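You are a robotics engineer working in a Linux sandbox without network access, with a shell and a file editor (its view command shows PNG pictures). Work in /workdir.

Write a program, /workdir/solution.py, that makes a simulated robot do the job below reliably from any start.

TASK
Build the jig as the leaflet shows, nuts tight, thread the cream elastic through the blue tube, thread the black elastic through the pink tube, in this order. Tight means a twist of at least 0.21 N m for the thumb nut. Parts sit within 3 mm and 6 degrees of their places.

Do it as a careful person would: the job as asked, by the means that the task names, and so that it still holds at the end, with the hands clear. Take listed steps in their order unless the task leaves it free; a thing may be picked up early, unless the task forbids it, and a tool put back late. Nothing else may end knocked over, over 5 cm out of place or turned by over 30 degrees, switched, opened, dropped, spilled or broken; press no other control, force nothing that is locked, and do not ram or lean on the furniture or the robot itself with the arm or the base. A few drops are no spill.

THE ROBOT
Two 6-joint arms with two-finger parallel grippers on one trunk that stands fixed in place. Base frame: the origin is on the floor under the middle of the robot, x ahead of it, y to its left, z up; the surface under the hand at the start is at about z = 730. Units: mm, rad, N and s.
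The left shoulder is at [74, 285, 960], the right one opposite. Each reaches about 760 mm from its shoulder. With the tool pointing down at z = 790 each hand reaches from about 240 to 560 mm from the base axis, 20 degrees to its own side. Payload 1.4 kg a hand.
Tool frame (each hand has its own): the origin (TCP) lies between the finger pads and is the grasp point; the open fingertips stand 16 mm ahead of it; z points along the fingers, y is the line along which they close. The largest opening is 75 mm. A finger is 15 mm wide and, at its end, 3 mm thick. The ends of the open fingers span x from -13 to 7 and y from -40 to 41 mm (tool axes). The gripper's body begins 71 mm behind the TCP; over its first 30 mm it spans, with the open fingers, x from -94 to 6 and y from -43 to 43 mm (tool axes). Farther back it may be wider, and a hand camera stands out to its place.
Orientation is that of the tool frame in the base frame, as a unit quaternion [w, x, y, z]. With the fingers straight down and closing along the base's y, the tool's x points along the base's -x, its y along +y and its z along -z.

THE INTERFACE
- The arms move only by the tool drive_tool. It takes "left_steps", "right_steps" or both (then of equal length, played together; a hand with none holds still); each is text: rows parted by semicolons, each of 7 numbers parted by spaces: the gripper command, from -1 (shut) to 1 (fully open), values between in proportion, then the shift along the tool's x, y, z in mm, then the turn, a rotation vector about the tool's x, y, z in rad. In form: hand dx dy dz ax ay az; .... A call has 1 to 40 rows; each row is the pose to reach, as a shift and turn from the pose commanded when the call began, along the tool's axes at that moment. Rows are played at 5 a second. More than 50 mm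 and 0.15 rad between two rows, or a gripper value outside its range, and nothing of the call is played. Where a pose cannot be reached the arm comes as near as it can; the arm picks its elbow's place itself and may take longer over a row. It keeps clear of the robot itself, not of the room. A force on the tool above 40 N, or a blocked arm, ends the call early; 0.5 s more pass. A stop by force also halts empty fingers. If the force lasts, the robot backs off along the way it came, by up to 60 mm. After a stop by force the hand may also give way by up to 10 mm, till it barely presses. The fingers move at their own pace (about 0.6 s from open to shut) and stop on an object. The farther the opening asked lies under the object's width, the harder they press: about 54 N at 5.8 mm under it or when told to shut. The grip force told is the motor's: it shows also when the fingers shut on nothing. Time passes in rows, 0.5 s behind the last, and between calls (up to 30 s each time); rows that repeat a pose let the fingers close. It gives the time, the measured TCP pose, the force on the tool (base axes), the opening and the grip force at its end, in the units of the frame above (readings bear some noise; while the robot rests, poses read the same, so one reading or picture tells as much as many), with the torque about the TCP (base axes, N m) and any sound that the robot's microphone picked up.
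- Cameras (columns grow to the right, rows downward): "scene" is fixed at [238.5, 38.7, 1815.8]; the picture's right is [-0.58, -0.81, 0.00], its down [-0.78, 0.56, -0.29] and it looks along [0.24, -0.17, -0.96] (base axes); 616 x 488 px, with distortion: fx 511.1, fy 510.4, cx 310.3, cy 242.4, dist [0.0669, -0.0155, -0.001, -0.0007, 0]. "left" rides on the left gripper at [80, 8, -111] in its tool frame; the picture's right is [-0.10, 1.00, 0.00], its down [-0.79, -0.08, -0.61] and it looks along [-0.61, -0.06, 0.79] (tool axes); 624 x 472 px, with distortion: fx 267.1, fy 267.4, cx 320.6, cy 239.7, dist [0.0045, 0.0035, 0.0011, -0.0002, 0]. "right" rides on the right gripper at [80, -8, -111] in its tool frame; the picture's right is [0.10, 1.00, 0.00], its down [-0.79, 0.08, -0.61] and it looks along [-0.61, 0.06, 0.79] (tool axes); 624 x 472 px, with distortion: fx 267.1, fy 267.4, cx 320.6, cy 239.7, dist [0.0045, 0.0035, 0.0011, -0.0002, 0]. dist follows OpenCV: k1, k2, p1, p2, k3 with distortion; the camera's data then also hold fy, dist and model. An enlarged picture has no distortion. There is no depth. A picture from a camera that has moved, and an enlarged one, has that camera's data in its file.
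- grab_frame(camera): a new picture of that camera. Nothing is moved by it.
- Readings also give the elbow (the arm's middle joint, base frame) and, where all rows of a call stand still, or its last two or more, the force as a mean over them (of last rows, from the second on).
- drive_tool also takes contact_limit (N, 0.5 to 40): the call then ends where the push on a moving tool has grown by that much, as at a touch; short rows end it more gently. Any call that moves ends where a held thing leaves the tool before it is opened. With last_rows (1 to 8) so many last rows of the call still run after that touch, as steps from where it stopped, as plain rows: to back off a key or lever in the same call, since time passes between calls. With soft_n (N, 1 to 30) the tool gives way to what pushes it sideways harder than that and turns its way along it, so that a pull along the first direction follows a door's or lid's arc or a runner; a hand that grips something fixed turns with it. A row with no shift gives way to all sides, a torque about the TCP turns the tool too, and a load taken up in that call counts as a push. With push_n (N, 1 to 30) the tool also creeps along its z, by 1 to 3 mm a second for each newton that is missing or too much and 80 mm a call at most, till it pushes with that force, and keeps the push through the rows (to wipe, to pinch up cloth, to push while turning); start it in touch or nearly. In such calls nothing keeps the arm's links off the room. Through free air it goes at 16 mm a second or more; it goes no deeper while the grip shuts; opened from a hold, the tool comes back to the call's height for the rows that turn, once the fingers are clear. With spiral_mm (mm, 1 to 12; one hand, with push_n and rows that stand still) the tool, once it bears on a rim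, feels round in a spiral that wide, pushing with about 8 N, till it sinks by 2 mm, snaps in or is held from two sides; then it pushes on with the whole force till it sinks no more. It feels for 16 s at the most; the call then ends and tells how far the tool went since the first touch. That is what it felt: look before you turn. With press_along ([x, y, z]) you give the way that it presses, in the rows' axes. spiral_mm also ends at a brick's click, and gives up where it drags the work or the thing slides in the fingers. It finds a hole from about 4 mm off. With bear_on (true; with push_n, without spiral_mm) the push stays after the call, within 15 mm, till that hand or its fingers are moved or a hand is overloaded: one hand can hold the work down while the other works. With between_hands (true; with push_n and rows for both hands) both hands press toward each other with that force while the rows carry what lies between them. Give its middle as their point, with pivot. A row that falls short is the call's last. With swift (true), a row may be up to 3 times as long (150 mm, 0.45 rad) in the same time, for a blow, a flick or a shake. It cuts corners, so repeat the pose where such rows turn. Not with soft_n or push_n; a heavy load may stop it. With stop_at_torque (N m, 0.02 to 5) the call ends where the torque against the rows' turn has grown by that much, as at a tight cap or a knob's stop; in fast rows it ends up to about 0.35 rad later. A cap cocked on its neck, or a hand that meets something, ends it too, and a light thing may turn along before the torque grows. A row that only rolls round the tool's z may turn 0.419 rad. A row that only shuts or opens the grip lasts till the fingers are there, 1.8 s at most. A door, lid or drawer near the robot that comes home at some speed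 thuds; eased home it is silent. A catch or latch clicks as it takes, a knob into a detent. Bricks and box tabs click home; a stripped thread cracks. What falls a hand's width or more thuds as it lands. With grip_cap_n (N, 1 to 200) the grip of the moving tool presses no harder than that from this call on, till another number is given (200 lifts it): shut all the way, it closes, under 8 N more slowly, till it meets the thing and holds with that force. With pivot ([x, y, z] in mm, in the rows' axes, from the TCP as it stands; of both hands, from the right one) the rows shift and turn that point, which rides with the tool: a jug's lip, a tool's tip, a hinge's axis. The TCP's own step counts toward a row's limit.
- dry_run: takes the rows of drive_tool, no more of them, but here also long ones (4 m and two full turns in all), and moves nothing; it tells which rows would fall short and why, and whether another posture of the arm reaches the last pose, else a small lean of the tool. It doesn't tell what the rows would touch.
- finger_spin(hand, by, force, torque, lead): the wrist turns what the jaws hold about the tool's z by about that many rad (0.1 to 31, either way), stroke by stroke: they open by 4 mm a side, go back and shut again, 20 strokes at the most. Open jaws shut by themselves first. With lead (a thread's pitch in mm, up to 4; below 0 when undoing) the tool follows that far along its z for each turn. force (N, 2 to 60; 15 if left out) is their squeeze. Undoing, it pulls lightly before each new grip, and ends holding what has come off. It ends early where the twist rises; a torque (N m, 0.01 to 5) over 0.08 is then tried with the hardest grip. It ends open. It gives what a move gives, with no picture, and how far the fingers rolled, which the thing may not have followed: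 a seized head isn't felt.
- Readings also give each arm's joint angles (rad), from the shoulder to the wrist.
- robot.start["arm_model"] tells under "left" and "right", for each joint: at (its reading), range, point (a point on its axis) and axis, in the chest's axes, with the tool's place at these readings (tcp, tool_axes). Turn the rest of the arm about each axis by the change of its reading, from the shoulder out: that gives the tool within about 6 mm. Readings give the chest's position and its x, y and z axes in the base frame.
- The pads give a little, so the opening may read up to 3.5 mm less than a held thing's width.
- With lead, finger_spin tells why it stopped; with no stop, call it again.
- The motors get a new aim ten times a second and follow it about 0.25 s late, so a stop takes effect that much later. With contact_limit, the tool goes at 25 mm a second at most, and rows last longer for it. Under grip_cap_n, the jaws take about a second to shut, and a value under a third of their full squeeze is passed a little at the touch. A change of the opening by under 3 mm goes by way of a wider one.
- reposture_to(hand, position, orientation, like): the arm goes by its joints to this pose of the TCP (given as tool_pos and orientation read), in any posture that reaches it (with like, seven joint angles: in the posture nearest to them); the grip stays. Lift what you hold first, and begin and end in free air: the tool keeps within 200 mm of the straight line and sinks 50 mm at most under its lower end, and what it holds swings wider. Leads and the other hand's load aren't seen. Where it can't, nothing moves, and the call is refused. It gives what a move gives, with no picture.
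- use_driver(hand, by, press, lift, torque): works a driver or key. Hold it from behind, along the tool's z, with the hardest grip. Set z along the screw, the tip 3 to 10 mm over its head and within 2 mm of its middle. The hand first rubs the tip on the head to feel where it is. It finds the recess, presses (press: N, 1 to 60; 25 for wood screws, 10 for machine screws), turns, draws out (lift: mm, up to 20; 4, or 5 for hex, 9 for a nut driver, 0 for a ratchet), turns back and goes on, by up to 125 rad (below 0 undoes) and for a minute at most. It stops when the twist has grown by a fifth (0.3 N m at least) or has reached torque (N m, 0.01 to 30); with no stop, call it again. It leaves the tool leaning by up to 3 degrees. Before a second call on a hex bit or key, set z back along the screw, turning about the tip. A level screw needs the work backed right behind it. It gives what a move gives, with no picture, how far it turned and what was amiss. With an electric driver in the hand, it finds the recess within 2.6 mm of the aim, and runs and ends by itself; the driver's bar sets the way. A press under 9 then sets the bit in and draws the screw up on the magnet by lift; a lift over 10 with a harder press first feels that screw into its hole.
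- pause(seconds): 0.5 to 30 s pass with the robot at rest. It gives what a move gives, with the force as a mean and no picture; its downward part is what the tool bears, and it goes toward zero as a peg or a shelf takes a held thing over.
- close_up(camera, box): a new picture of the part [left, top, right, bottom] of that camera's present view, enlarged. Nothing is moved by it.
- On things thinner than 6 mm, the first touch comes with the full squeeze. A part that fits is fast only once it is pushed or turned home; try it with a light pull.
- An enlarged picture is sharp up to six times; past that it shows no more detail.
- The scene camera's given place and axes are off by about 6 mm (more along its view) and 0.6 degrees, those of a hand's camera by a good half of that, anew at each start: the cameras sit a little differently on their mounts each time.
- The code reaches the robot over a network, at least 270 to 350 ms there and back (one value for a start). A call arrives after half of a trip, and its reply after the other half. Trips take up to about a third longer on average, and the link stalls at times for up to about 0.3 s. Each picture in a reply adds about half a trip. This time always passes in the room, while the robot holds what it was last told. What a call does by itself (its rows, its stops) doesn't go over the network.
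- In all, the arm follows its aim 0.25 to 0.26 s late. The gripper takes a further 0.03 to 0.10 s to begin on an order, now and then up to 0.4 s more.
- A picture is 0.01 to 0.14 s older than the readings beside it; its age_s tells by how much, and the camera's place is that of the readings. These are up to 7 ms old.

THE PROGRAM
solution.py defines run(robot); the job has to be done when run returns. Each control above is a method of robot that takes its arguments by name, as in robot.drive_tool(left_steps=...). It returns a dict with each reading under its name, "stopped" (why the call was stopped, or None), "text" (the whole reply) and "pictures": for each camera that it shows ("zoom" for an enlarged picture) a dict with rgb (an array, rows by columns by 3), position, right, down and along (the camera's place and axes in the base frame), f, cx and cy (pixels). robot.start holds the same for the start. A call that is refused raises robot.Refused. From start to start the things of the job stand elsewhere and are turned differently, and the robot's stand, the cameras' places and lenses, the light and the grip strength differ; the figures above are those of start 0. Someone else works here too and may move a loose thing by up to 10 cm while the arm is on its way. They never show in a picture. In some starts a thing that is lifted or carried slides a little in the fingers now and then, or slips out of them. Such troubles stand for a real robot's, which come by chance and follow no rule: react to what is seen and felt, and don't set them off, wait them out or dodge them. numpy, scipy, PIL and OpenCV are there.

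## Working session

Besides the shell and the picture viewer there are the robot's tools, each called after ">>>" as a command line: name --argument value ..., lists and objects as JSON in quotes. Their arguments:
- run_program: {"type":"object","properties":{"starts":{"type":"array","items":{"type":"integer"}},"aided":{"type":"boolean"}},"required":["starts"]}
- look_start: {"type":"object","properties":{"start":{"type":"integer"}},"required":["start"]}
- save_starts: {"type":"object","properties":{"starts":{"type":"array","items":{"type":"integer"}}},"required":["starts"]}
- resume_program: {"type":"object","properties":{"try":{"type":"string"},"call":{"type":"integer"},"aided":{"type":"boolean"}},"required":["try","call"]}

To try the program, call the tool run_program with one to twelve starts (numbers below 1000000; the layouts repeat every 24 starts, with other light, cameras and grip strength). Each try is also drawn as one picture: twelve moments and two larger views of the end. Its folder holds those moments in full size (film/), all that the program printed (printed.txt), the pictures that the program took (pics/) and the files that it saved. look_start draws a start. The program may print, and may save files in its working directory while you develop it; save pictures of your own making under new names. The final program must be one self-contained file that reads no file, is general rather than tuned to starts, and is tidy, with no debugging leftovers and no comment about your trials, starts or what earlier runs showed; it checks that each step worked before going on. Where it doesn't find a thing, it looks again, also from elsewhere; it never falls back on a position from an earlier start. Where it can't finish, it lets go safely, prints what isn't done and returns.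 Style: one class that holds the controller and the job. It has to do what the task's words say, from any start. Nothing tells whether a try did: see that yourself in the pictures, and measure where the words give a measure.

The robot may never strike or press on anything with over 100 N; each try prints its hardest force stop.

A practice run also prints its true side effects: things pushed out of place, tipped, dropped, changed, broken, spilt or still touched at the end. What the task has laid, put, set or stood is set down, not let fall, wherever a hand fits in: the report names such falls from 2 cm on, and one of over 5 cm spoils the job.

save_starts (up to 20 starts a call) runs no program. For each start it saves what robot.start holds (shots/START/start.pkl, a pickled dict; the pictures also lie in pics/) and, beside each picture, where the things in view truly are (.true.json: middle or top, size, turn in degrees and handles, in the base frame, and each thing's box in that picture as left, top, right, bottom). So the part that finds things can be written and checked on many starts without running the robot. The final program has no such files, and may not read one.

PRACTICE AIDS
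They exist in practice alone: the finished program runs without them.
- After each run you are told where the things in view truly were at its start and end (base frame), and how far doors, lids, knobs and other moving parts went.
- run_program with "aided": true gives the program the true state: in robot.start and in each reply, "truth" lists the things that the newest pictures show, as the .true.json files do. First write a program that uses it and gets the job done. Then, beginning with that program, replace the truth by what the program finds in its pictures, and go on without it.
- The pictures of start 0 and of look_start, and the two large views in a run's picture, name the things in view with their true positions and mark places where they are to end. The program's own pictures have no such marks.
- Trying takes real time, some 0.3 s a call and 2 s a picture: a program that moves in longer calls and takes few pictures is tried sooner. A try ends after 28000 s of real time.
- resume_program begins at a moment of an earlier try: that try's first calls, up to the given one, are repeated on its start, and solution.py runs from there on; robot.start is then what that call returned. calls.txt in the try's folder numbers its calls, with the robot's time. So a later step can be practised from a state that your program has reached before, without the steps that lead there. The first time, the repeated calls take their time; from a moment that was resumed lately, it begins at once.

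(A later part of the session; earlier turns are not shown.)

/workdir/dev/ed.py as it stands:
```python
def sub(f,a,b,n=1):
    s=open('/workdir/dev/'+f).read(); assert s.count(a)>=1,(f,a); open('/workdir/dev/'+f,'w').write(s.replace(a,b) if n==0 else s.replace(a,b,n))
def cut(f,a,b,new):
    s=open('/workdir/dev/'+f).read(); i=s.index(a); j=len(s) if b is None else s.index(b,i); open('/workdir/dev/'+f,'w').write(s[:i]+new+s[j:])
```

```bash
cd /workdir; cat build.sh; wc -l dev/*.py; cat dev/script.py; cat dev/main.py
```

```text
#!/bin/sh
cd /workdir/dev
PARTS="kin.py shapes.py vision.py detect.py calib.py consts.py arm.py plan.py job.py calib_job.py"
for f in pick.py build.py thread.py main.py; do [ -f $f ] && PARTS="$PARTS $f"; done
if [ "$1" = final ]; then cat $PARTS > ../solution.py; else cat $PARTS trace.py script.py > ../solution.py; fi
python3 -c "import ast;ast.parse(open('/workdir/solution.py').read())" && (python3 -m pyflakes ../solution.py 2>/dev/null | grep -v redefin | head; true)
    63 dev/arm.py
    81 dev/basic.py
   377 dev/build.py
    83 dev/calib.py
   158 dev/calib_job.py
    14 dev/calls.py
    23 dev/consts.py
     9 dev/crop.py
   240 dev/detect.py
    22 dev/e1.py
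    31 dev/e2.py
    32 dev/e3.py
    34 dev/e4.py
    31 dev/e5.py
    37 dev/e6.py
     4 dev/ed.py
    19 dev/evaldet.py
    21 dev/final.py
   304 dev/job.py
   133 dev/kin.py
    33 dev/load.py
    52 dev/main.py
     9 dev/mont.py
    26 dev/off.py
   440 dev/pick.py
     6 dev/pics.py
    67 dev/plan.py
    43 dev/script.py
     6 dev/script_main.py
   221 dev/shapes.py
    17 dev/show.py
    14 dev/sum.py
   318 dev/thread.py
   155 dev/trace.py
   287 dev/vision.py
  3410 total

RESUME = None


def lay_flat(job, kind):
    part = job.take(kind); hand = "right"
    R = facing(part.T, job.tool(hand), kind)
    rest = pose(hand_frame(0, np.pi / 2) if job.in_hand[hand][0, 2] > 0 else hand_frame(0, -np.pi / 2), [*part.T[:2, 3], TABLE + (13 if kind == "pipe" else 23)])
    if kind == "pipe": rest = pose(rest[:3, :3] @ ry(-0.12), rest[:3, 3] + 6 * UP)
    rest = job.free_spot(hand, part, rest)
    job.touch_down(hand, rest)
    job.let_go(hand, job.width(hand) + 14, 60 * UP)


def spoil(job, what):
    for w in what:
        try:
            if w == "nut":
                part = min(job.of_kind("nut"), key=lambda p: abs(bearing("right", p.T[:3, 3])[1] - 430))
                old = job.grasps
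                job.grasps = lambda p, T, f: old(p, T @ pose(rx(np.pi)), f)
                try: ok = job.pick("right", part, True)
                finally: del job.grasps
                if ok: job.flip("right")
            elif w == "bar":
                job.take("bar"); job.tip_over("right")
            else:
                lay_flat(job, w)
        except Exception:
            print(traceback.format_exc()); job.attempt(job.free_hand, "right")
    job.attempt(job.recount)
    say("SPOILED", *[(p.kind, p.T) for p in job.parts[:4]]); say(*[(p.kind, p.T) for p in job.parts[4:]])


def script(job, resumed):
    start = int(os.getcwd().split("start")[-1].split("_")[0])
    todo = [{26: ("nut", "bar"), 28: ("blue", "pipe"), 33: ("pink", "pipe", "nut", "bar"), 35: ("bar", "nut", "pipe", "blue")}.get(start)]
    lay = Job.lay_tube
    def lay_tube(self, kind, y):
        if todo[0]: what, todo[0] = todo[0], None; spoil(self, what)
        lay(self, kind, y)
    Job.lay_tube = lay_tube
    job.work()

    # ------------------------------------------------------------ the job as a whole

    def free_hand(self, hand):
        """Set down what the hand holds, and lift it clear."""
        self.check_hold(hand)
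        if self.held[hand] and self.held[hand].kind in self.fed:
            return self.let_go(hand, 26, 50 * UP)
        if self.tool(hand)[2, 3] < TABLE + (160 if self.held[hand] else 130):
            if not self.held[hand] and 3 < self.width(hand) and self.opening[hand] < 1:
                self.fingers(hand, self.width(hand) + 12)
            self.line(hand, moved(self.tool(hand), 45 * UP))
        if self.held[hand]:
            self.put_down(hand)

    def attempt(self, step, *args):
        """Do a step. Where it goes wrong, say why: False."""
        try:
            step(*args)
        except Exception as trouble:
            print(trouble)
            return False
        return True

    def persist(self, step, *args):
        """Do a step; where it goes wrong, tidy up and begin it again. False where that doesn't help."""
        for _ in range(6):
            if self.attempt(step, *args):
                return True
            for hand in SIDE:
                self.attempt(self.free_hand, hand)
        return False

    def work(self):
        steps = [("find the parts", self.survey), ("bring the base within reach", self.set_base_right),
                 ("lay in the blue tube", self.lay_tube, "blue", -LANE_Y), ("lay in the pink tube", self.lay_tube, "pink", LANE_Y),
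                 ("slide a pipe into the blue tube", self.slide_pipe, -LANE_Y), ("slide a pipe into the pink tube", self.slide_pipe, LANE_Y),
                 ("fit the first bar", self.fit_bar, STUD_X), ("fit the second bar", self.fit_bar, -STUD_X),
                 ("tighten the first nut", self.screw_nut, STUD_X), ("tighten the second nut", self.screw_nut, -STUD_X),
                 ("thread the cream elastic", self.thread, "red", -LANE_Y), ("thread the black elastic", self.thread, "yellow", LANE_Y)]
        while steps and self.persist(*steps[0][1:]):
            steps.pop(0)
        for hand in SIDE:
            if self.held[hand]:
                self.attempt(self.touch_down, hand, self.held[hand].T)
                self.attempt(self.let_go, hand, self.width(hand) + 20, 60 * UP)
            self.attempt(self.park, hand)
        print("Not done: " + ", ".join(step[0] for step in steps) + "." if steps else "The jig is built and threaded.")


def run(robot):
    Job(robot).work()
```

```bash
cd /workdir; cat dev/build.py
```

```text
    # ------------------------------------------------------------ building the jig

    def see_held(self, view):
        """Measure where the part lies in the fingers, as it may have slid. Raises where it isn't there."""
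        hand, pad = view.hand, pose(None, (0, 0, 10))
        part, grip = self.held[hand], self.in_hand[hand]
        yaw = 0.008 if part.kind in ("bar", "red", "yellow") else 1e-3
        loose = [2.0, 0.5, 2.0, 0.008, 0.05, yaw]
        firm = [2.0, 0.5, 0.05, 0.008, 1e-3, yaw] if part.kind in ("bar", "nut") else loose
        fit = refine([view], part.shape, view.tool @ grip, firm, 3)
        for turn in (0, -0.15, 0.15, -0.35, 0.35):
            if fit.score > 0.65:
                break
            T = best_shift(view, part.shape, view.tool @ pad @ pose(ry(turn)) @ inv(pad) @ grip, 14)[1]
            other = refine([view], part.shape, view.tool @ squared(inv(view.tool) @ T, part.kind), loose, 4)
            fit = other if other.score > fit.score + 0.1 + 0.3 * abs(turn) else fit
        if fit.score < 0.4:
            raise Trouble("the " + NAMES[part.kind] + " isn't seen in the fingers")
        self.in_hand[hand] = inv(view.tool) @ fit.T

    def gauge(self, hand, seat, free=True):
        """See the held part and the base in one picture. Gives the base's pose as that picture has it, or None;
        a hand that is free to move then goes to find the base."""
        self.check_hold(hand)
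        corners = self.held[hand].shape.corners
        view = self.look(hand, np.vstack([apply(T, corners) for T in
                                          (self.tool(hand) @ self.in_hand[hand], self.cal.base() @ seat)]), 45 + 15 * (seat[2, 3] > STUD_TOP))
        self.see_held(view)
        base = self.base_in(view, 0.05)
        if base is None and free:
            self.look_at_base(hand, 1.0)
        return base

    def hover(self, hand, seat, tries=3):
        """Bring the held part to this pose in the base's axes, by sight. Gives the base's pose."""
        self.travel(hand, moved(self.cal.base() @ seat @ inv(self.in_hand[hand]), 6 * UP), hold=3)
        for _ in range(4):
            base = self.gauge(hand, seat)
            G = (self.cal.base() if base is None else base) @ seat @ inv(self.in_hand[hand])
            far = gap(self.tool(hand), G)[0]
            if far > 15:
                self.travel(hand, moved(G, 6 * UP), hold=3)
            elif base is not None:
                self.line(hand, G, hold=3)
                self.settle(hand, G, 1.0, self.in_hand[hand][:3, 3], np.diag([1, 1, 0.3]), tries)
                return base
        raise Trouble("the " + NAMES[self.held[hand].kind] + " couldn't be brought over its place")

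    def held_at(self, hand, base):
        """The held part's pose in the base's axes."""
        return inv(base) @ self.tool(hand) @ self.in_hand[hand]

    def seen_at(self, view, base, part, seat):
        """The pose, in the base's axes, of a part that should be at seat, or None."""
        spread, offsets = SEAT_SEARCH[part.kind]
        others = self.things(part, "base") + [(SHAPES["base"], base)]
        fits = [(refine([view], part.shape, base @ seat @ pose(rz(turn), [0, 0, z]), spread, 2.5, others), z)
                for z, turn in [(z, 0) for z in offsets] + [(0, turn) for turn in BAR_TURNS if part.kind == "bar"]]
        fit = max(fits, key=lambda f: f[0].score - 0.012 * abs(f[1]) * (part.kind == "bar"))[0]
        say("seen_at", [round(f.score, 2) for f, _ in fits].__str__(), fit.count, untwist(inv(seat) @ inv(base) @ fit.T) * [1, 1, 1, 57, 57, 57])
        return inv(base) @ fit.T if fit.score > 0.5 else None

    def inspect(self, part, seat):
        """Look at a part in the jig. Gives its pose in the base's axes, or None where it isn't near its seat."""
        from_aside = part.kind in ("bar", "nut")
        for turn, steep in ((1.3, 0.75), (-1.3, 0.8), (0.6, 0.8), (0, 1.0)) if from_aside else ((0, 1.2), (1.0, 1.0), (-1.0, 1.0)):
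            target = apply(self.cal.base(), seat[:3, 3] * [0.6, 0.6, 1])
            self.viewpoint("right", target, 220, bearing("right", target)[0] + np.pi + turn, steep)
            view = self.look("right", apply(self.cal.base(), SHAPES["base"].corners), 5)
            base = self.base_in(view, 0.05)
            if base is None:
                view, base = self.look_at_base(doubt=1.0)
            T = self.seen_at(view, base, part, seat)
            if T is not None:
                return T
        return None

    def expect(self, part, seat):
        """Like inspect, but a part that isn't seen in the jig counts as loose again."""
        T = self.inspect(part, seat)
        if T is None:
            part.seat = None
            raise Trouble("the " + NAMES[part.kind] + " isn't seen in its place")
        return T

    def confirm(self, part, seat):
        """Take the part as fitted where it is seen to sit right, else as loose; a bar on its stud stays there."""
        T = self.expect(part, seat)
        far, turn = gap(T, seat)
        if part.kind == "bar" and far < 5:
            self.accept(part, pose(T[:3, :3], [*T[:2, 3], seat[2, 3]]))
        elif far > 2.8 or turn > 0.08:
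            part.seat, part.T = None, self.cal.base() @ T
        else:
            self.accept(part, seat)
        if far > 2.8 or turn > 0.08:
            raise Trouble("the " + NAMES[part.kind] + " doesn't sit right")

    def accept(self, part, seat):
        part.seat, part.T = seat, self.cal.base() @ seat

    def seated(self, kind, seat):
        """The part of that kind that has been put at or near this seat, or None."""
        return next((p for p in self.of_kind(kind) if p.seat is not None and gap(p.seat, seat)[0] < 30), None)

    def lower(self, hand, base, seat, heights):
        """Lower the held part through these heights over its seat. Gives the height that it is left at."""
        G = base @ seat @ inv(self.in_hand[hand])
        self.follow(hand, [moved(G, z * UP) for z in heights], touching=True, hold=3)
        for _ in range(2):
            height = self.held_at(hand, base)[2, 3] - seat[2, 3]
            if height > 1.5 and self.reply[hand + "_contact_force"][2] < 4:
                self.nod(hand, min(height, 4) + 1)
        self.check_hold(hand)
        say("lowered", self.held_at(hand, base)[:3, 3] - seat[:3, 3], np.array(self.reply[hand + "_contact_force"]))
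        return self.held_at(hand, base)[2, 3] - seat[2, 3]

    def lay_tube(self, kind, y):
        hand, base = "right", self.cal.base()
        side = max((0.0, np.pi), key=lambda a: min(self.leeway(hand, base @ T) for T in tube_poses(y, a)))
        seat = lane_seat(y, side, TUBE_LEAN)
        part = self.seated(kind, seat)
        if part is None:
            self.make_room([base @ T for T in tube_poses(y, side)], 55)
            part = self.take(kind)
            for _ in range(4):
                base = self.hover(hand, moved(seat, 28 * UP))
                if self.lower(hand, base, seat, (18, 10, 4, 0)) < 3.5:
                    break
                self.line(hand, moved(self.tool(hand), 25 * UP))
            else:
                raise Trouble("the " + NAMES[kind] + " didn't go into its trough")
            self.let_go(hand, self.width(hand) + 7, 60 * UP)
            self.accept(part, seat)
        self.confirm(part, seat)

    def enter_tube(self, hand, y):
        """Slide the held pipe into the tube as far as the fingers allow. Gives the base's pose, or None."""

        def at(front, high, pitch=0.0):
            return pose(ry(-pitch), [front, y, AXIS_Z + high]) @ pose(lane_seat(y)[:3, :3], [-44, 0, 0])

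        def go(*stops, **options):
            self.follow(hand, [base @ at(*s) @ inv(self.in_hand[hand]) for s in stops], touching=True, hold=3, **options)

        def front():
            say("front", apply(self.held_at(hand, base), [0, 0, 44]) - [0, y, AXIS_Z], self.held_at(hand, base)[:3, 2] * 57, base[:3, :3].T @ self.reply["right_contact_force"])
            return apply(self.held_at(hand, base), [0, 0, 44])[0]

        base = self.hover(hand, at(-34, 15))
        go((-34, 7), (-33, 0))
        self.settle(hand, base @ at(-32, 0) @ inv(self.in_hand[hand]), 1.0, apply(self.in_hand[hand], [0, 0, 44]), tries=2)
        for stops, least in (([], -45), ([(-24, -0.5), (-12, 0)], -18), ([(0, 3, 0.02), (14, 6, 0.04), (31, 6, 0.04)], 26)):
            for again in range(3):
                if stops:
                    go(*stops[-1 if again else 0:], contact_limit=10)
                seen = self.gauge(hand, at(least + 10, 0), False)
                base = base if seen is None else seen
                if front() > least:
                    break
            else:
                go((min(front(), -24), 1), (-36, 2), (-38, 18))
                return None
        go((31, 0))
        return base

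    def push_pipe(self, hand, y):
        """Push the pipe's end flush with the rail, with the flat of the shut fingers."""
        above, behind, home = (pose(hand_frame(0), [x, y, z]) for x, z in ((-82, 100), (-80, 54), (-48.5, 54)))
        self.opening[hand], base = 0.0, self.cal.base()
        self.travel(hand, base @ above)
        self.line(hand, base @ behind)
        base = self.base_in(self.look(hand, apply(base, SHAPES["base"].corners)), 0.05)
        if base is not None:
            self.line(hand, base @ home, step=8, touching=True, hold=3)
            self.follow(hand, [base @ moved(home, [-12, 0, 0])], hold=0)
        self.line(hand, self.cal.base() @ above, hold=0)

    def slide_pipe(self, y):
        hand, seat = "right", lane_seat(y)
        part = self.seated("pipe", seat)
        if part is None:
            self.make_room([self.cal.base() @ T for T in pipe_poses(y)], 45)
            part = self.take("pipe")
            base = next((b for b in (self.enter_tube(hand, y) for _ in range(4)) if b is not None), None)
            if base is None:
                raise Trouble("the guide pipe didn't go into its tube")
            self.let_go(hand, self.width(hand) + 12, 45 * UP - 8 * base[:3, 0])
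            self.accept(part, moved(seat, [-13, 0, 0]))
        for _ in range(4):
            self.push_pipe(hand, y)
            self.accept(part, moved(seat, [self.expect(part, seat)[0, 3], 0, 0]))
            if abs(part.seat[0, 3]) < 2.2:
                return
        raise Trouble("the guide pipe couldn't be pushed home")

    def off_line(self, hand, base, over, way):
        """Where the held part would pass over's level, moved along way: x and y of the tool; and its height."""
        off = (self.tool(hand) @ self.in_hand[hand] - base @ over)[:3, 3]
        return np.r_[(off - way * off[2] / way[2]) @ self.tool(hand)[:3, :2], off[2]]

    def aim_at_stud(self, hand, base, over, aside):
        """Land, by sight, where a nod of the arm brings the held part to over, and aside (mm) along the tool's x."""
        aim = None
        for attempt in range(10):
            fall = self.swing(hand, SHOULDER, self.in_hand[hand][:3, 3])
            G = base @ over @ inv(self.in_hand[hand])
            goal = self.cal.readings(hand, moved(G, 5 * fall / fall[2] + aside * G[:3, 0]))
            if aim is None:
                aim = goal + np.where(BACK_OFF > 0, *BAND)
            else:
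                aim = aim + (0.9 if attempt == 1 else 0.55) * (goal - self.joints(hand))
            self.land(hand, aim)
            base = self.gauge(hand, over)
            if base is None:
                base, aim = self.hover(hand, moved(over, 14 * UP), 0), None
                continue
            x, y, height = self.off_line(hand, base, over, fall)
            say("landed", x - aside, y, height)
            if abs(x - aside) < 0.6 + 0.08 * attempt and abs(y) < 2.5 and 0.5 < height < 11:
                if abs(y) > 0.3:
                    self.nudge(hand, ROLL, -y / (self.swing(hand, ROLL, self.in_hand[hand][:3, 3]) @ G[:3, 1]))
                return base
        raise Trouble("the " + NAMES[self.held[hand].kind] + " couldn't be aimed at its stud")

    def set_on_stud(self, hand, seat, half):
        """Get the stud into the held part's hole and lower it to seat; half is half the part's height."""
        over, aside = pose(seat[:3, :3], [*seat[:2, 3], STUD_TOP + half]), 0.0

        def height():
            return self.held_at(hand, base)[2, 3] - over[2, 3]

        for dither in (0, 0, 0.7, -0.7, 0, 1.4, -1.4, 0):
            base = self.aim_at_stud(hand, self.hover(hand, moved(over, 14 * UP), 0), over, aside + dither)
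            self.nod(hand, height() + 9)
            if height() > -5:
                self.nod(hand, 3)
            for sweep in (0.035, -0.07, 0.035):
                if height() > -5:
                    self.nudge(hand, ROLL, sweep, 5)
                    say("swept", height(), np.array(self.reply[hand + "_contact_force"]))
            base = self.gauge(hand, over, False)
            if base is not None:
                sight = (self.tool(hand) @ self.in_hand[hand] - self.cal.camera(hand, self.joints(hand)))[:3, 3]
                x, y, above = self.off_line(hand, base, over, UP)
                say("result", np.r_[x, y, above], self.off_line(hand, base, over, sight))
                if above < -3.5 and np.hypot(x, y) < 7:
                    if self.lower(hand, base, seat, np.linspace(height() + over[2, 3] - seat[2, 3], -2, 5)[1:]) < 6:
                        return
                else:
                    aside = np.clip(aside + 0.7 * (dither - self.off_line(hand, base, over, sight)[0]), -2.5, 2.5)
                if abs(above) > 1.5 and np.hypot(x, y) < 7:
                    # The stud's top, which the part rests on, tells how deep the part lies in the fingers.
                    slide = self.tool(hand)[:3, :3].T @ sight * -0.8 * above / sight[2]
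                    self.in_hand[hand], aside = moved(self.in_hand[hand], slide), 0.0
            self.line(hand, moved(self.tool(hand), 26 * UP), step=9)
        raise Trouble("the " + NAMES[self.held[hand].kind] + " didn't go on its stud")

    def bar_seat(self, x):
        return pose(hand_frame(robot_side(self.cal.base())), [x, 0, 76.5])

    def square_bar(self, hand, part, seat):
        """Turn a bar that sits askew on its stud back in line, by shutting the fingers on it."""
        G, self.opening[hand] = self.cal.base() @ seat @ pose(None, [-22, 0, -13]), 36.0
        self.travel(hand, moved(G, 40 * UP))
        self.follow(hand, [moved(G, z * UP) for z in (24, 10, 0)], hold=3)
        self.settle(hand, G)
        self.let_go(hand, self.fingers(hand, 0) + 8, 50 * UP)
        self.accept(part, seat)

    def fit_bar(self, x):
        hand, seat = "right", self.bar_seat(x)
        part = self.seated("bar", seat)
        if part is None:
            part = self.take("bar")
            self.set_on_stud(hand, seat, 6)
            self.let_go(hand, self.width(hand) + 8, 50 * UP)
            self.accept(part, seat)
        elif gap(part.seat, seat)[1] > 0.08:
            self.square_bar(hand, part, seat)
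        self.confirm(part, seat)

    def stroke(self, hand, start, span):
        """Roll the gripped nut on from the tool pose start. True once it is tight."""

        def turned():
            return wrap(azimuth(start[:3, 0]) - azimuth(self.tool(hand)[:3, 0]) - span / 2) + span / 2

        for _ in range(8):
            angle, felt = turned(), []
            if angle > span - 0.15:
                break
            rolls = np.linspace(angle, span, int((span - angle) / 0.13) + 2)[1:]
            if self.follow(hand, [start @ pose(rz(a)) for a in rolls], touching=True, stop_at_torque=0.25):
                break
            angle = turned()
            while angle < span and (len(felt) < 3 or max(felt[-2:]) > 0.13):
                angle += 0.06
                self.follow(hand, [start @ pose(rz(angle))], touching=True, hold=3)
                felt.append(self.reply[hand + "_moment"][2])
                say("felt", angle, turned(), felt[-1])
                if len(felt) > 2 and min(felt[-3:]) > TIGHT:
                    return True
        return False

    def grip_nut(self, hand, part, end):
        """Shut the fingers on the nut with the wrist at one end (0 or -1) of its roll. Gives the roll's span."""
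        for _ in range(4):
            grip = part.seat[:3, 3] + 14.8 * UP
            centre = apply(self.cal.base(), grip)
            G = pose(hand_frame(bearing(hand, centre)[0] + np.pi), centre)
            reach = [a for a in np.arange(-16, 17) * 0.11 if self.slack(hand, G @ pose(rz(a))) > 0.08]
            if len(reach) < 8:
                raise Trouble("the thumb nut is out of reach")
            self.opening[hand] = 54.0
            if gap(self.tool(hand), G)[0] > 15:
                self.travel(hand, moved(G, 35 * UP))
            now = wrap(azimuth(G[:3, 0]) - azimuth(self.tool(hand)[:3, 0]))
            rolls = np.linspace(now, reach[end], int(abs(now - reach[end]) / 0.13) + 2)
            rises = [12] * len(rolls) + [6, 0]
            self.follow(hand, [moved(G, z * UP) @ pose(rz(a)) for a, z in zip([*rolls, rolls[-1], rolls[-1]], rises)])
            base = self.base_in(self.look(hand, apply(self.cal.base(), SHAPES["base"].corners), 0), 0.05)
            if base is not None:
                centre = apply(base, grip)
                centre[2] = max(centre[2], G[2, 3] - 1)
            if self.settle(hand, pose(G[:3, :3] @ rz(reach[end]), centre), 2.2, tries=2) < 6:
                if abs(self.fingers(hand, 0) - 29) < 5:
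                    return reach[-1] - reach[0]
                self.fingers(hand, 54)
                break
            self.line(hand, moved(self.tool(hand), 35 * UP))
        raise Trouble("the thumb nut isn't between the fingers")

    def run_down(self, hand, part, seat):
        """Turn the nut down its stud, stroke by stroke, till it is tight."""
        for _ in range(20):
            span = self.grip_nut(hand, part, 0)
            tight = self.stroke(hand, self.tool(hand), span)
            self.fingers(hand, 54)
            self.accept(part, seat if tight else between(part.seat, seat, 0.15))
            if tight:
                return self.line(hand, moved(self.tool(hand), 45 * UP), hold=0)
        raise Trouble("the thumb nut didn't get tight")

    def slacken(self, hand, part):
        span, start = self.grip_nut(hand, part, -1), self.tool(hand)
        self.follow(hand, [start @ pose(rz(-a)) for a in np.arange(0.1, span, 0.1)], touching=True)
        self.let_go(hand, 54, 45 * UP)

    def bar_askew(self, x):
        seat = self.bar_seat(x)
        bar = self.inspect(self.seated("bar", seat), seat)
        return bar is not None and gap(bar, seat)[1] > 0.09

    def screw_nut(self, x):
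        hand = "right"
        seat = pose(hand_frame(robot_side(self.cal.base())) @ ry(np.pi), [x, 0, 89.7])
        part = self.seated("nut", seat)
        if part is None:
            self.fit_bar(x)
            part = self.take("nut")
            self.set_on_stud(hand, moved(seat, 7 * UP), 8)
            self.fingers(hand, 54)
            self.held[hand] = None
            self.accept(part, moved(seat, 7 * UP))
        else:
            self.expect(part, seat)
            if self.bar_askew(x):
                self.square_bar(hand, self.seated("bar", seat), self.bar_seat(x))
        self.run_down(hand, part, seat)
        nut = self.inspect(part, seat)
        if nut is not None and nut[2, 3] > seat[2, 3] + 2.2:
            raise Trouble("the thumb nut isn't down on its bar")
        if self.bar_askew(x):
            self.slacken(hand, part)
            raise Trouble("the clamp bar has turned under its nut")
```

```bash
cd /workdir/dev && python3 - <<'E'
from ed import *
sub('build.py','(-48.5, 54)','(-49.2, 54)')
sub('script.py','{26: ("nut", "bar"), 28: ("blue", "pipe"), 33: ("pink", "pipe", "nut", "bar"), 35: ("bar", "nut", "pipe", "blue")}','{50: ("nut", "bar"), 52: ("blue", "pipe"), 57: ("pink", "pipe", "nut", "bar"), 59: ("bar", "nut", "pipe", "blue")}')
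E
cd /workdir && ./build.sh && python3 -c "
import importlib.util,sys
s=importlib.util.spec_from_file_location('s','/workdir/solution.py');m=importlib.util.module_from_spec(s)
import os;os.chdir('/workdir/tmp');s.loader.exec_module(m);print('ok')"; df -h /workdir | tail -1; cat dev/job.py
```

```text
ok
/dev/vda        252G  3.8G   78G   5% /


class Job:
    def __init__(self, robot):
        self.robot, self.reply = robot, robot.start
        self.lens = {h: {k: robot.start["pictures"][h][k] for k in ("f", "cx", "cy")} for h in SIDE}
        self.cal = Calibration({h: inv(self.reading(h)) @ camera_pose(robot.start["pictures"][h]) for h in SIDE})
        self.aim = {h: self.joints(h) for h in SIDE}
        self.lag = {h: np.zeros(6) for h in SIDE}
        self.opening = {h: 75.0 for h in SIDE}
        self.tint = {h: None for h in SIDE}
        self.calibrated = {h: False for h in SIDE}
        self.held = {h: None for h in SIDE}
        self.in_hand = {h: None for h in SIDE}
        self.parts, self.base_known, self.front_known, self.rounds, self.site = [], False, False, 0, None
        self.room = np.full(GRID.shape[:2], 1e3)
        self.free = {h: np.zeros(GRID.shape[:2], bool) for h in SIDE}
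        self.fixtures = {h: np.zeros((0, 3)) for h in SIDE}
        self.rack = np.zeros(GRID.shape[:2], bool)
        self.fed, self.laid = set(), []

    # ------------------------------------------------------------ readings

    def reading(self, hand):
        w, x, y, z = self.reply[hand + "_orientation"]
        return pose(Rotation.from_quat([x, y, z, w]).as_matrix(), self.reply[hand + "_tool_pos"])

    def joints(self, hand):
        q = inverse(hand, self.reading(hand))
        return np.delete(self.reply[hand + "_joint angles"], 2) if q is None else q

    def tool(self, hand):
        return self.cal.tool(hand, self.joints(hand))

    def width(self, hand):
        return self.reply[hand + "_width"]

    # ------------------------------------------------------------ moving

    def play(self, hand, aims, hold=2, step=46.0, **options):
        """Send the motors through these joint aims. False where the rows were cut short."""
        poses, last = [], self.aim[hand]
        for aim in aims:
            far, turn = gap(forward(hand, last), forward(hand, aim))
            n = int(max(far / step, turn / 0.135)) + 1
            poses += [last + (aim - last) * (i + 1) / n for i in range(n)]
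            last = aim
        poses += [last] * hold
        for first in range(0, len(poses), 40):
            back, chunk = inv(forward(hand, self.aim[hand])), poses[first:first + 40]
            rows = [[self.opening[hand] / 37.5 - 1, *untwist(back @ forward(hand, q))] for q in chunk]
            text = ";".join(" ".join("%.4f" % v for v in row) for row in rows)
            self.reply = self.robot.drive_tool(**{hand + "_steps": text}, **options)
            self.aim[hand] = chunk[-1]
            if self.reply["stopped"] or "out of reach" in self.reply["text"]:
                self.resync(hand)
                self.check_hold(hand)
                return False
        return True

    def resync(self, hand):
        self.aim[hand], self.lag[hand] = self.joints(hand), np.zeros(6)

    def follow(self, hand, poses, touching=False, **options):
        """Pass through true tool poses, each joint's aim leading by what its friction holds back."""
        q, lag, aims = self.joints(hand), self.lag[hand], []
        for T in poses:
            goal = self.cal.readings(hand, T)
            if goal is None:
                raise Trouble("a pose is out of reach")
            lag, q = np.clip(lag + 20 * (goal - q), *BAND), goal
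            aims.append(goal + lag)
        self.lag[hand] = lag
        done = self.play(hand, aims, **options)
        if done and not touching:
            self.aim[hand] = self.aim[hand] + 0.5 * np.clip(self.joints(hand) - q, -0.02, 0.02)
        return done

    def line(self, hand, T, step=30.0, **options):
        return self.follow(hand, straight(self.tool(hand), T, step), **options)

    def settle(self, hand, T, within=1.0, point=(0, 0, 10), weights=np.eye(3), tries=4, lever=60.0):
        """Trim the pose. Joints stick and jump, so only those are moved that gain more than they scatter."""

        def miss(q):
            now = self.cal.tool(hand, q)
            return np.r_[weights @ (apply(T, point) - apply(now, point)), lever * rotvec(T[:3, :3] @ now[:3, :3].T)]

        for _ in range(tries):
            q, lag = self.joints(hand), self.lag[hand]
            error = miss(q)
            if np.linalg.norm(error[:3]) > 14:
                break
            J = np.column_stack([(error - miss(q + 1e-4 * e)) / 1e-4 for e in np.eye(6)])
            least, choice = max(error @ error - within ** 2, 0), None
            for bits in range(1, 64):
                used = np.array([bits >> i & 1 for i in range(6)], bool)
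                change = np.zeros(6)
                change[used] = np.linalg.lstsq(J[:, used], error, rcond=None)[0]
                scatter = JUMP * used * np.where(change * lag > 0, 1.0, 1.3)
                left = np.sum((error - J @ change) ** 2) + np.sum((J * scatter) ** 2) * 0.6
                if left < least:
                    least, choice = left, change
            if choice is None:
                break
            self.lag[hand] = np.where(choice == 0, lag, np.where(choice > 0, BAND[1], BAND[0]))
            self.play(hand, [self.aim[hand] + choice + 0.85 * (self.lag[hand] - lag)], hold=2)
        return np.linalg.norm(miss(self.joints(hand))[:3])

    def land(self, hand, aim):
        """Come down on this aim with every joint from a set side, as then friction stops them alike each time."""
        self.play(hand, [aim + BACK_OFF, aim + BACK_OFF, aim])
        self.lag[hand] = np.where(BACK_OFF > 0, *BAND)

    def swing(self, hand, joint, point):
        """The way (mm per rad) that a point of the tool takes when this joint alone turns."""
        turned = self.cal.tool(hand, self.joints(hand) + 1e-3 * np.eye(6)[joint])
        return (apply(turned, point) - apply(self.tool(hand), point)) * 1e3

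    def nudge(self, hand, joint, change, rows=2):
        """Turn one joint alone: with the others at rest, the tool's way is known."""
        start, lag = self.aim[hand], 0.4 * self.lag[hand]
        lag[joint] = BAND[int(change > 0), joint]
        change, self.lag[hand] = change * np.eye(6)[joint] + lag - self.lag[hand], lag
        return self.play(hand, [start + change * (i + 1) / rows for i in range(rows)], hold=3)

    def nod(self, hand, depth):
        self.nudge(hand, SHOULDER, -depth / self.swing(hand, SHOULDER, (0, 0, 10))[2])

    def fingers(self, hand, opening, **options):
        self.opening[hand] = float(np.clip(opening, 0, 75))
        self.play(hand, [], hold=2, **options)
        return self.width(hand)

    # ------------------------------------------------------------ finding a way

    def things(self, *skip):
        """Shape and pose of all that is known to lie about."""
        found = [(p.shape, p.T) for p in self.parts if p not in skip and p not in self.held.values()]
        return found + ([(SHAPES["base"], self.cal.base())] if self.base_known and "base" not in skip else [])

    def obstacles(self, hand, *skip):
        other = self.tool(OTHER[hand])
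        points = [apply(T, shape.cloud) for shape, T in self.things(*skip)]
        return np.vstack(points + [*self.fixtures.values(), apply(other, HAND.cloud[::6]), apply(other, hand_corners(75))])

    def clearance(self, hand, T, points, opening=None, floor=TABLE):
        """Least distance of the hand at T, and of what it holds, from the points, the floor and the trunk."""
        opening = self.width(hand) if opening is None else opening
        corners = apply(T, hand_corners(opening))
        room = min(corners[:, 2].min() - floor, body_distance(hand, T, corners), 40.0)
        local = apply(inv(T), points[np.abs(points - T[:3, 3]).max(1) < 260])
        near = local[(np.abs(local - [0, 0, -90]) < [145, 105, 150]).all(1)]
        if len(near):
            room = min(room, hand_distance(near, opening).min())
        if self.held[hand]:
            shape, grip = self.held[hand].shape, self.in_hand[hand]
            near = apply(inv(grip), local[np.abs(local - grip[:3, 3]).max(1) < shape.radius + 40])
            room = min(room, apply(T @ grip, shape.corners)[:, 2].min() - floor, shape.distance(near).min(initial=40))
        return room

    def slack(self, hand, T):
        q = self.cal.readings(hand, T)
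        return -1.0 if q is None else min(slack(hand, T), slack(hand, forward(hand, q)))

    def leeway(self, hand, T):
        """The joints' slack, with 10 mm to the robot's own body counting like 0.1 rad."""
        return min(self.slack(hand, T), body_distance(hand, T, apply(T, hand_corners(50))) / 100)

    def raised(self, hand, T, level):
        """T lifted till the hand and its load are above that level, and drawn in as far as reach demands."""
        low = apply(T, hand_corners(self.width(hand)))[:, 2].min()
        if self.held[hand]:
            low = min(low, apply(T @ self.in_hand[hand], self.held[hand].shape.corners)[:, 2].min())
        inward = -heading(bearing(hand, T[:3, 3])[0])
        for pull in (0, 20, 45, 80, 120, -30, -60, -100):
            up = moved(T, max(level - low, 0) * UP + pull * inward)
            if self.leeway(hand, up) > 0.03:
                return up
        return T

    def sweep(self, hand, A, B):
        """Poses from A to B with all joints turning evenly."""
        a, b = inverse(hand, A), inverse(hand, B)
        if a is None or b is None:
            return straight(A, B)
        fine = [forward(hand, a + (b - a) * t) for t in np.linspace(0, 1, 9)]
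        far, turn = np.max([gap(x, y) for x, y in zip(fine, fine[1:])], 0) * 8
        n = int(max(far / 38, turn / 0.12)) + 1
        return [forward(hand, a + (b - a) * (i + 1) / n) for i in range(n)]

    def route(self, hand, goal):
        """The lowest way to the goal that keeps clear of everything known."""
        start, points = self.tool(hand), self.obstacles(hand)
        ends = [(T, self.clearance(hand, T, points)) for T in (start, goal)]
        best, best_room = None, -np.inf
        for level in (0, 765, 800, 850, 885, 920, None):
            stops = [self.raised(hand, T, 885 if level is None else level) for T in (start, goal)]
            if level is None:
                stops.insert(1, post(hand, -SIDE[hand] * bearing(hand, start[:3, 3] / 2 + goal[:3, 3] / 2)[0], 320, 980))
            path = straight(start, stops[0], 30)
            for A, B in zip(stops, stops[1:]):
                path += self.sweep(hand, A, B)
            path += straight(stops[-1], goal, 30)
            room = np.inf
            for A, B in zip([start] + path, path):
                for T in (between(A, B, 0.5), B):
                    wanted = min([18] + [spare - 1 + 0.12 * gap(T, end)[0] for end, spare in ends])
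                    room = min(room, self.clearance(hand, T, points) - wanted, 1e3 * self.slack(hand, T) + 40)
                if room <= best_room:
                    break
            if room > best_room:
                best, best_room = path, room
            if room >= 0:
                break
        if best_room < -12:
            raise Trouble("no clear way for the " + hand + " arm")
        return [B for A, B in zip([start] + best, best) if max(gap(A, B)) > 1e-3] or [goal]

    def travel(self, hand, goal, **options):
        for _ in range(2):
            if self.follow(hand, self.route(hand, goal), **options):
                return
            self.line(hand, self.raised(hand, self.tool(hand), 860))
        raise Trouble("the " + hand + " arm was stopped on its way")

    def park(self, hand):
        self.travel(hand, post(hand, 0.45, 260, 990), hold=0)

    # ------------------------------------------------------------ looking

    def look(self, hand, points=None, margin=20.0):
        """A picture of the hand's camera, enlarged on the points with that much (mm) around them."""
        lens, size = self.lens[hand], np.array([624.0, 472.0])
        lo, hi = np.zeros(2), size
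        if points is not None:
            near = apply(inv(self.cal.camera(hand, self.joints(hand))), np.reshape(points, (-1, 3)))
            depth = np.maximum(near[:, 2:], 40)
            uv, pad = lens["f"] * near[:, :2] / depth + [lens["cx"], lens["cy"]], lens["f"] * margin / depth
            lo, hi = np.clip((uv - pad).min(0), 0, size), np.clip((uv + pad).max(0), 0, size)
            half = size * np.clip(((hi - lo) / size).max(), 1 / 6, 1) / 2
            middle = np.clip((lo + hi) / 2, half, size - half)
            lo, hi = middle - half, middle + half
        picture = self.robot.close_up(camera=hand, box=[int(round(v)) for v in (*lo, *hi)])["pictures"]["zoom"]
        q = inverse(hand, camera_pose(picture) @ inv(self.cal.given[hand]))
        q = self.joints(hand) if q is None else q
        view = View(picture, hand, q, self.width(hand), self.cal.mount(hand), self.cal.camera(hand, q), self.tint[hand])
        if self.tint[hand] is None:
            self.tint[hand] = view.table
        return view

    def repose(self, view):
        view.cam, view.mount = self.cal.camera(view.hand, view.joints), self.cal.mount(view.hand)

    def viewpoint(self, hand, target, distance, toward=None, steep=0.95):
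        """Go where the camera sees the target from about that elevation, and from the azimuth toward."""
        q, points, choices = self.joints(hand), self.obstacles(hand), []
        for side in bearing(hand, target)[0] + np.pi + np.linspace(-1.8, 1.8, 13):
            for tilt in np.radians([-55, -40, -25, -10, 5, 20, 35]):
                for lean in (0, -0.4, 0.4):
                    T = look_pose(hand, target, side, tilt, distance, lean)
                    goal = inverse(hand, T)
                    if goal is not None:
                        eye = unit(apply(T, [80, 0, -111]) - target)
                        cost = 0.25 * np.abs(goal - q).max() + 2 * abs(np.arcsin(eye[2]) - steep) + 0.3 * abs(lean)
                        if toward is not None:
                            cost += 1.5 * abs(wrap(azimuth(eye) - toward)) * np.cos(steep)
                        choices.append((cost, T))
        for _, T in sorted(choices, key=lambda c: c[0]):
            if self.slack(hand, T) > 0.06 and self.clearance(hand, T, points) > 20:
                return self.travel(hand, T)
        raise Trouble("no place to look from")

    def jig(self):
        """The base's shape with all that sits in it."""
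        return SHAPES["base"].carrying([(p.shape, p.seat) for p in self.parts if p.seat is not None])

    def base_in(self, view, doubt=0.0):
        """Take in a sight of the base. Gives its pose as this view has it, or None."""
        others = [(p.shape, p.T) for p in self.parts if p.seat is None and p not in self.held.values()]
        fit = find_base(view, self.jig(), self.cal.base(), doubt, others + self.loads(), self.calibrated[view.hand])
        if fit.score < 0.5:
            return None
        seen = inv(view.cam) @ fit.T
        if self.cal.see_base(view, fit) > 5:
            self.cal.set_base(fit.T, 10.0)
            self.cal.see_base(view, fit)
        self.repose(view)
        for part in self.parts:
            if part.seat is not None:
                part.T = self.cal.base() @ part.seat
        return view.cam @ seen

    def loads(self):
        return [(self.held[h].shape, self.tool(h) @ self.in_hand[h]) for h in SIDE if self.held[h]]

    def check_hold(self, hand):
        """Raise where the fingers have lost their part."""
        part = self.held[hand]
        if part and self.width(hand) < 0.5 * GRIPPED[part.kind]:
            part.T = self.tool(hand) @ self.in_hand[hand]
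            part.T[2, 3] = TABLE + 20
            self.held[hand] = None
            raise Trouble("the " + NAMES[part.kind] + " slipped out of the fingers")
```

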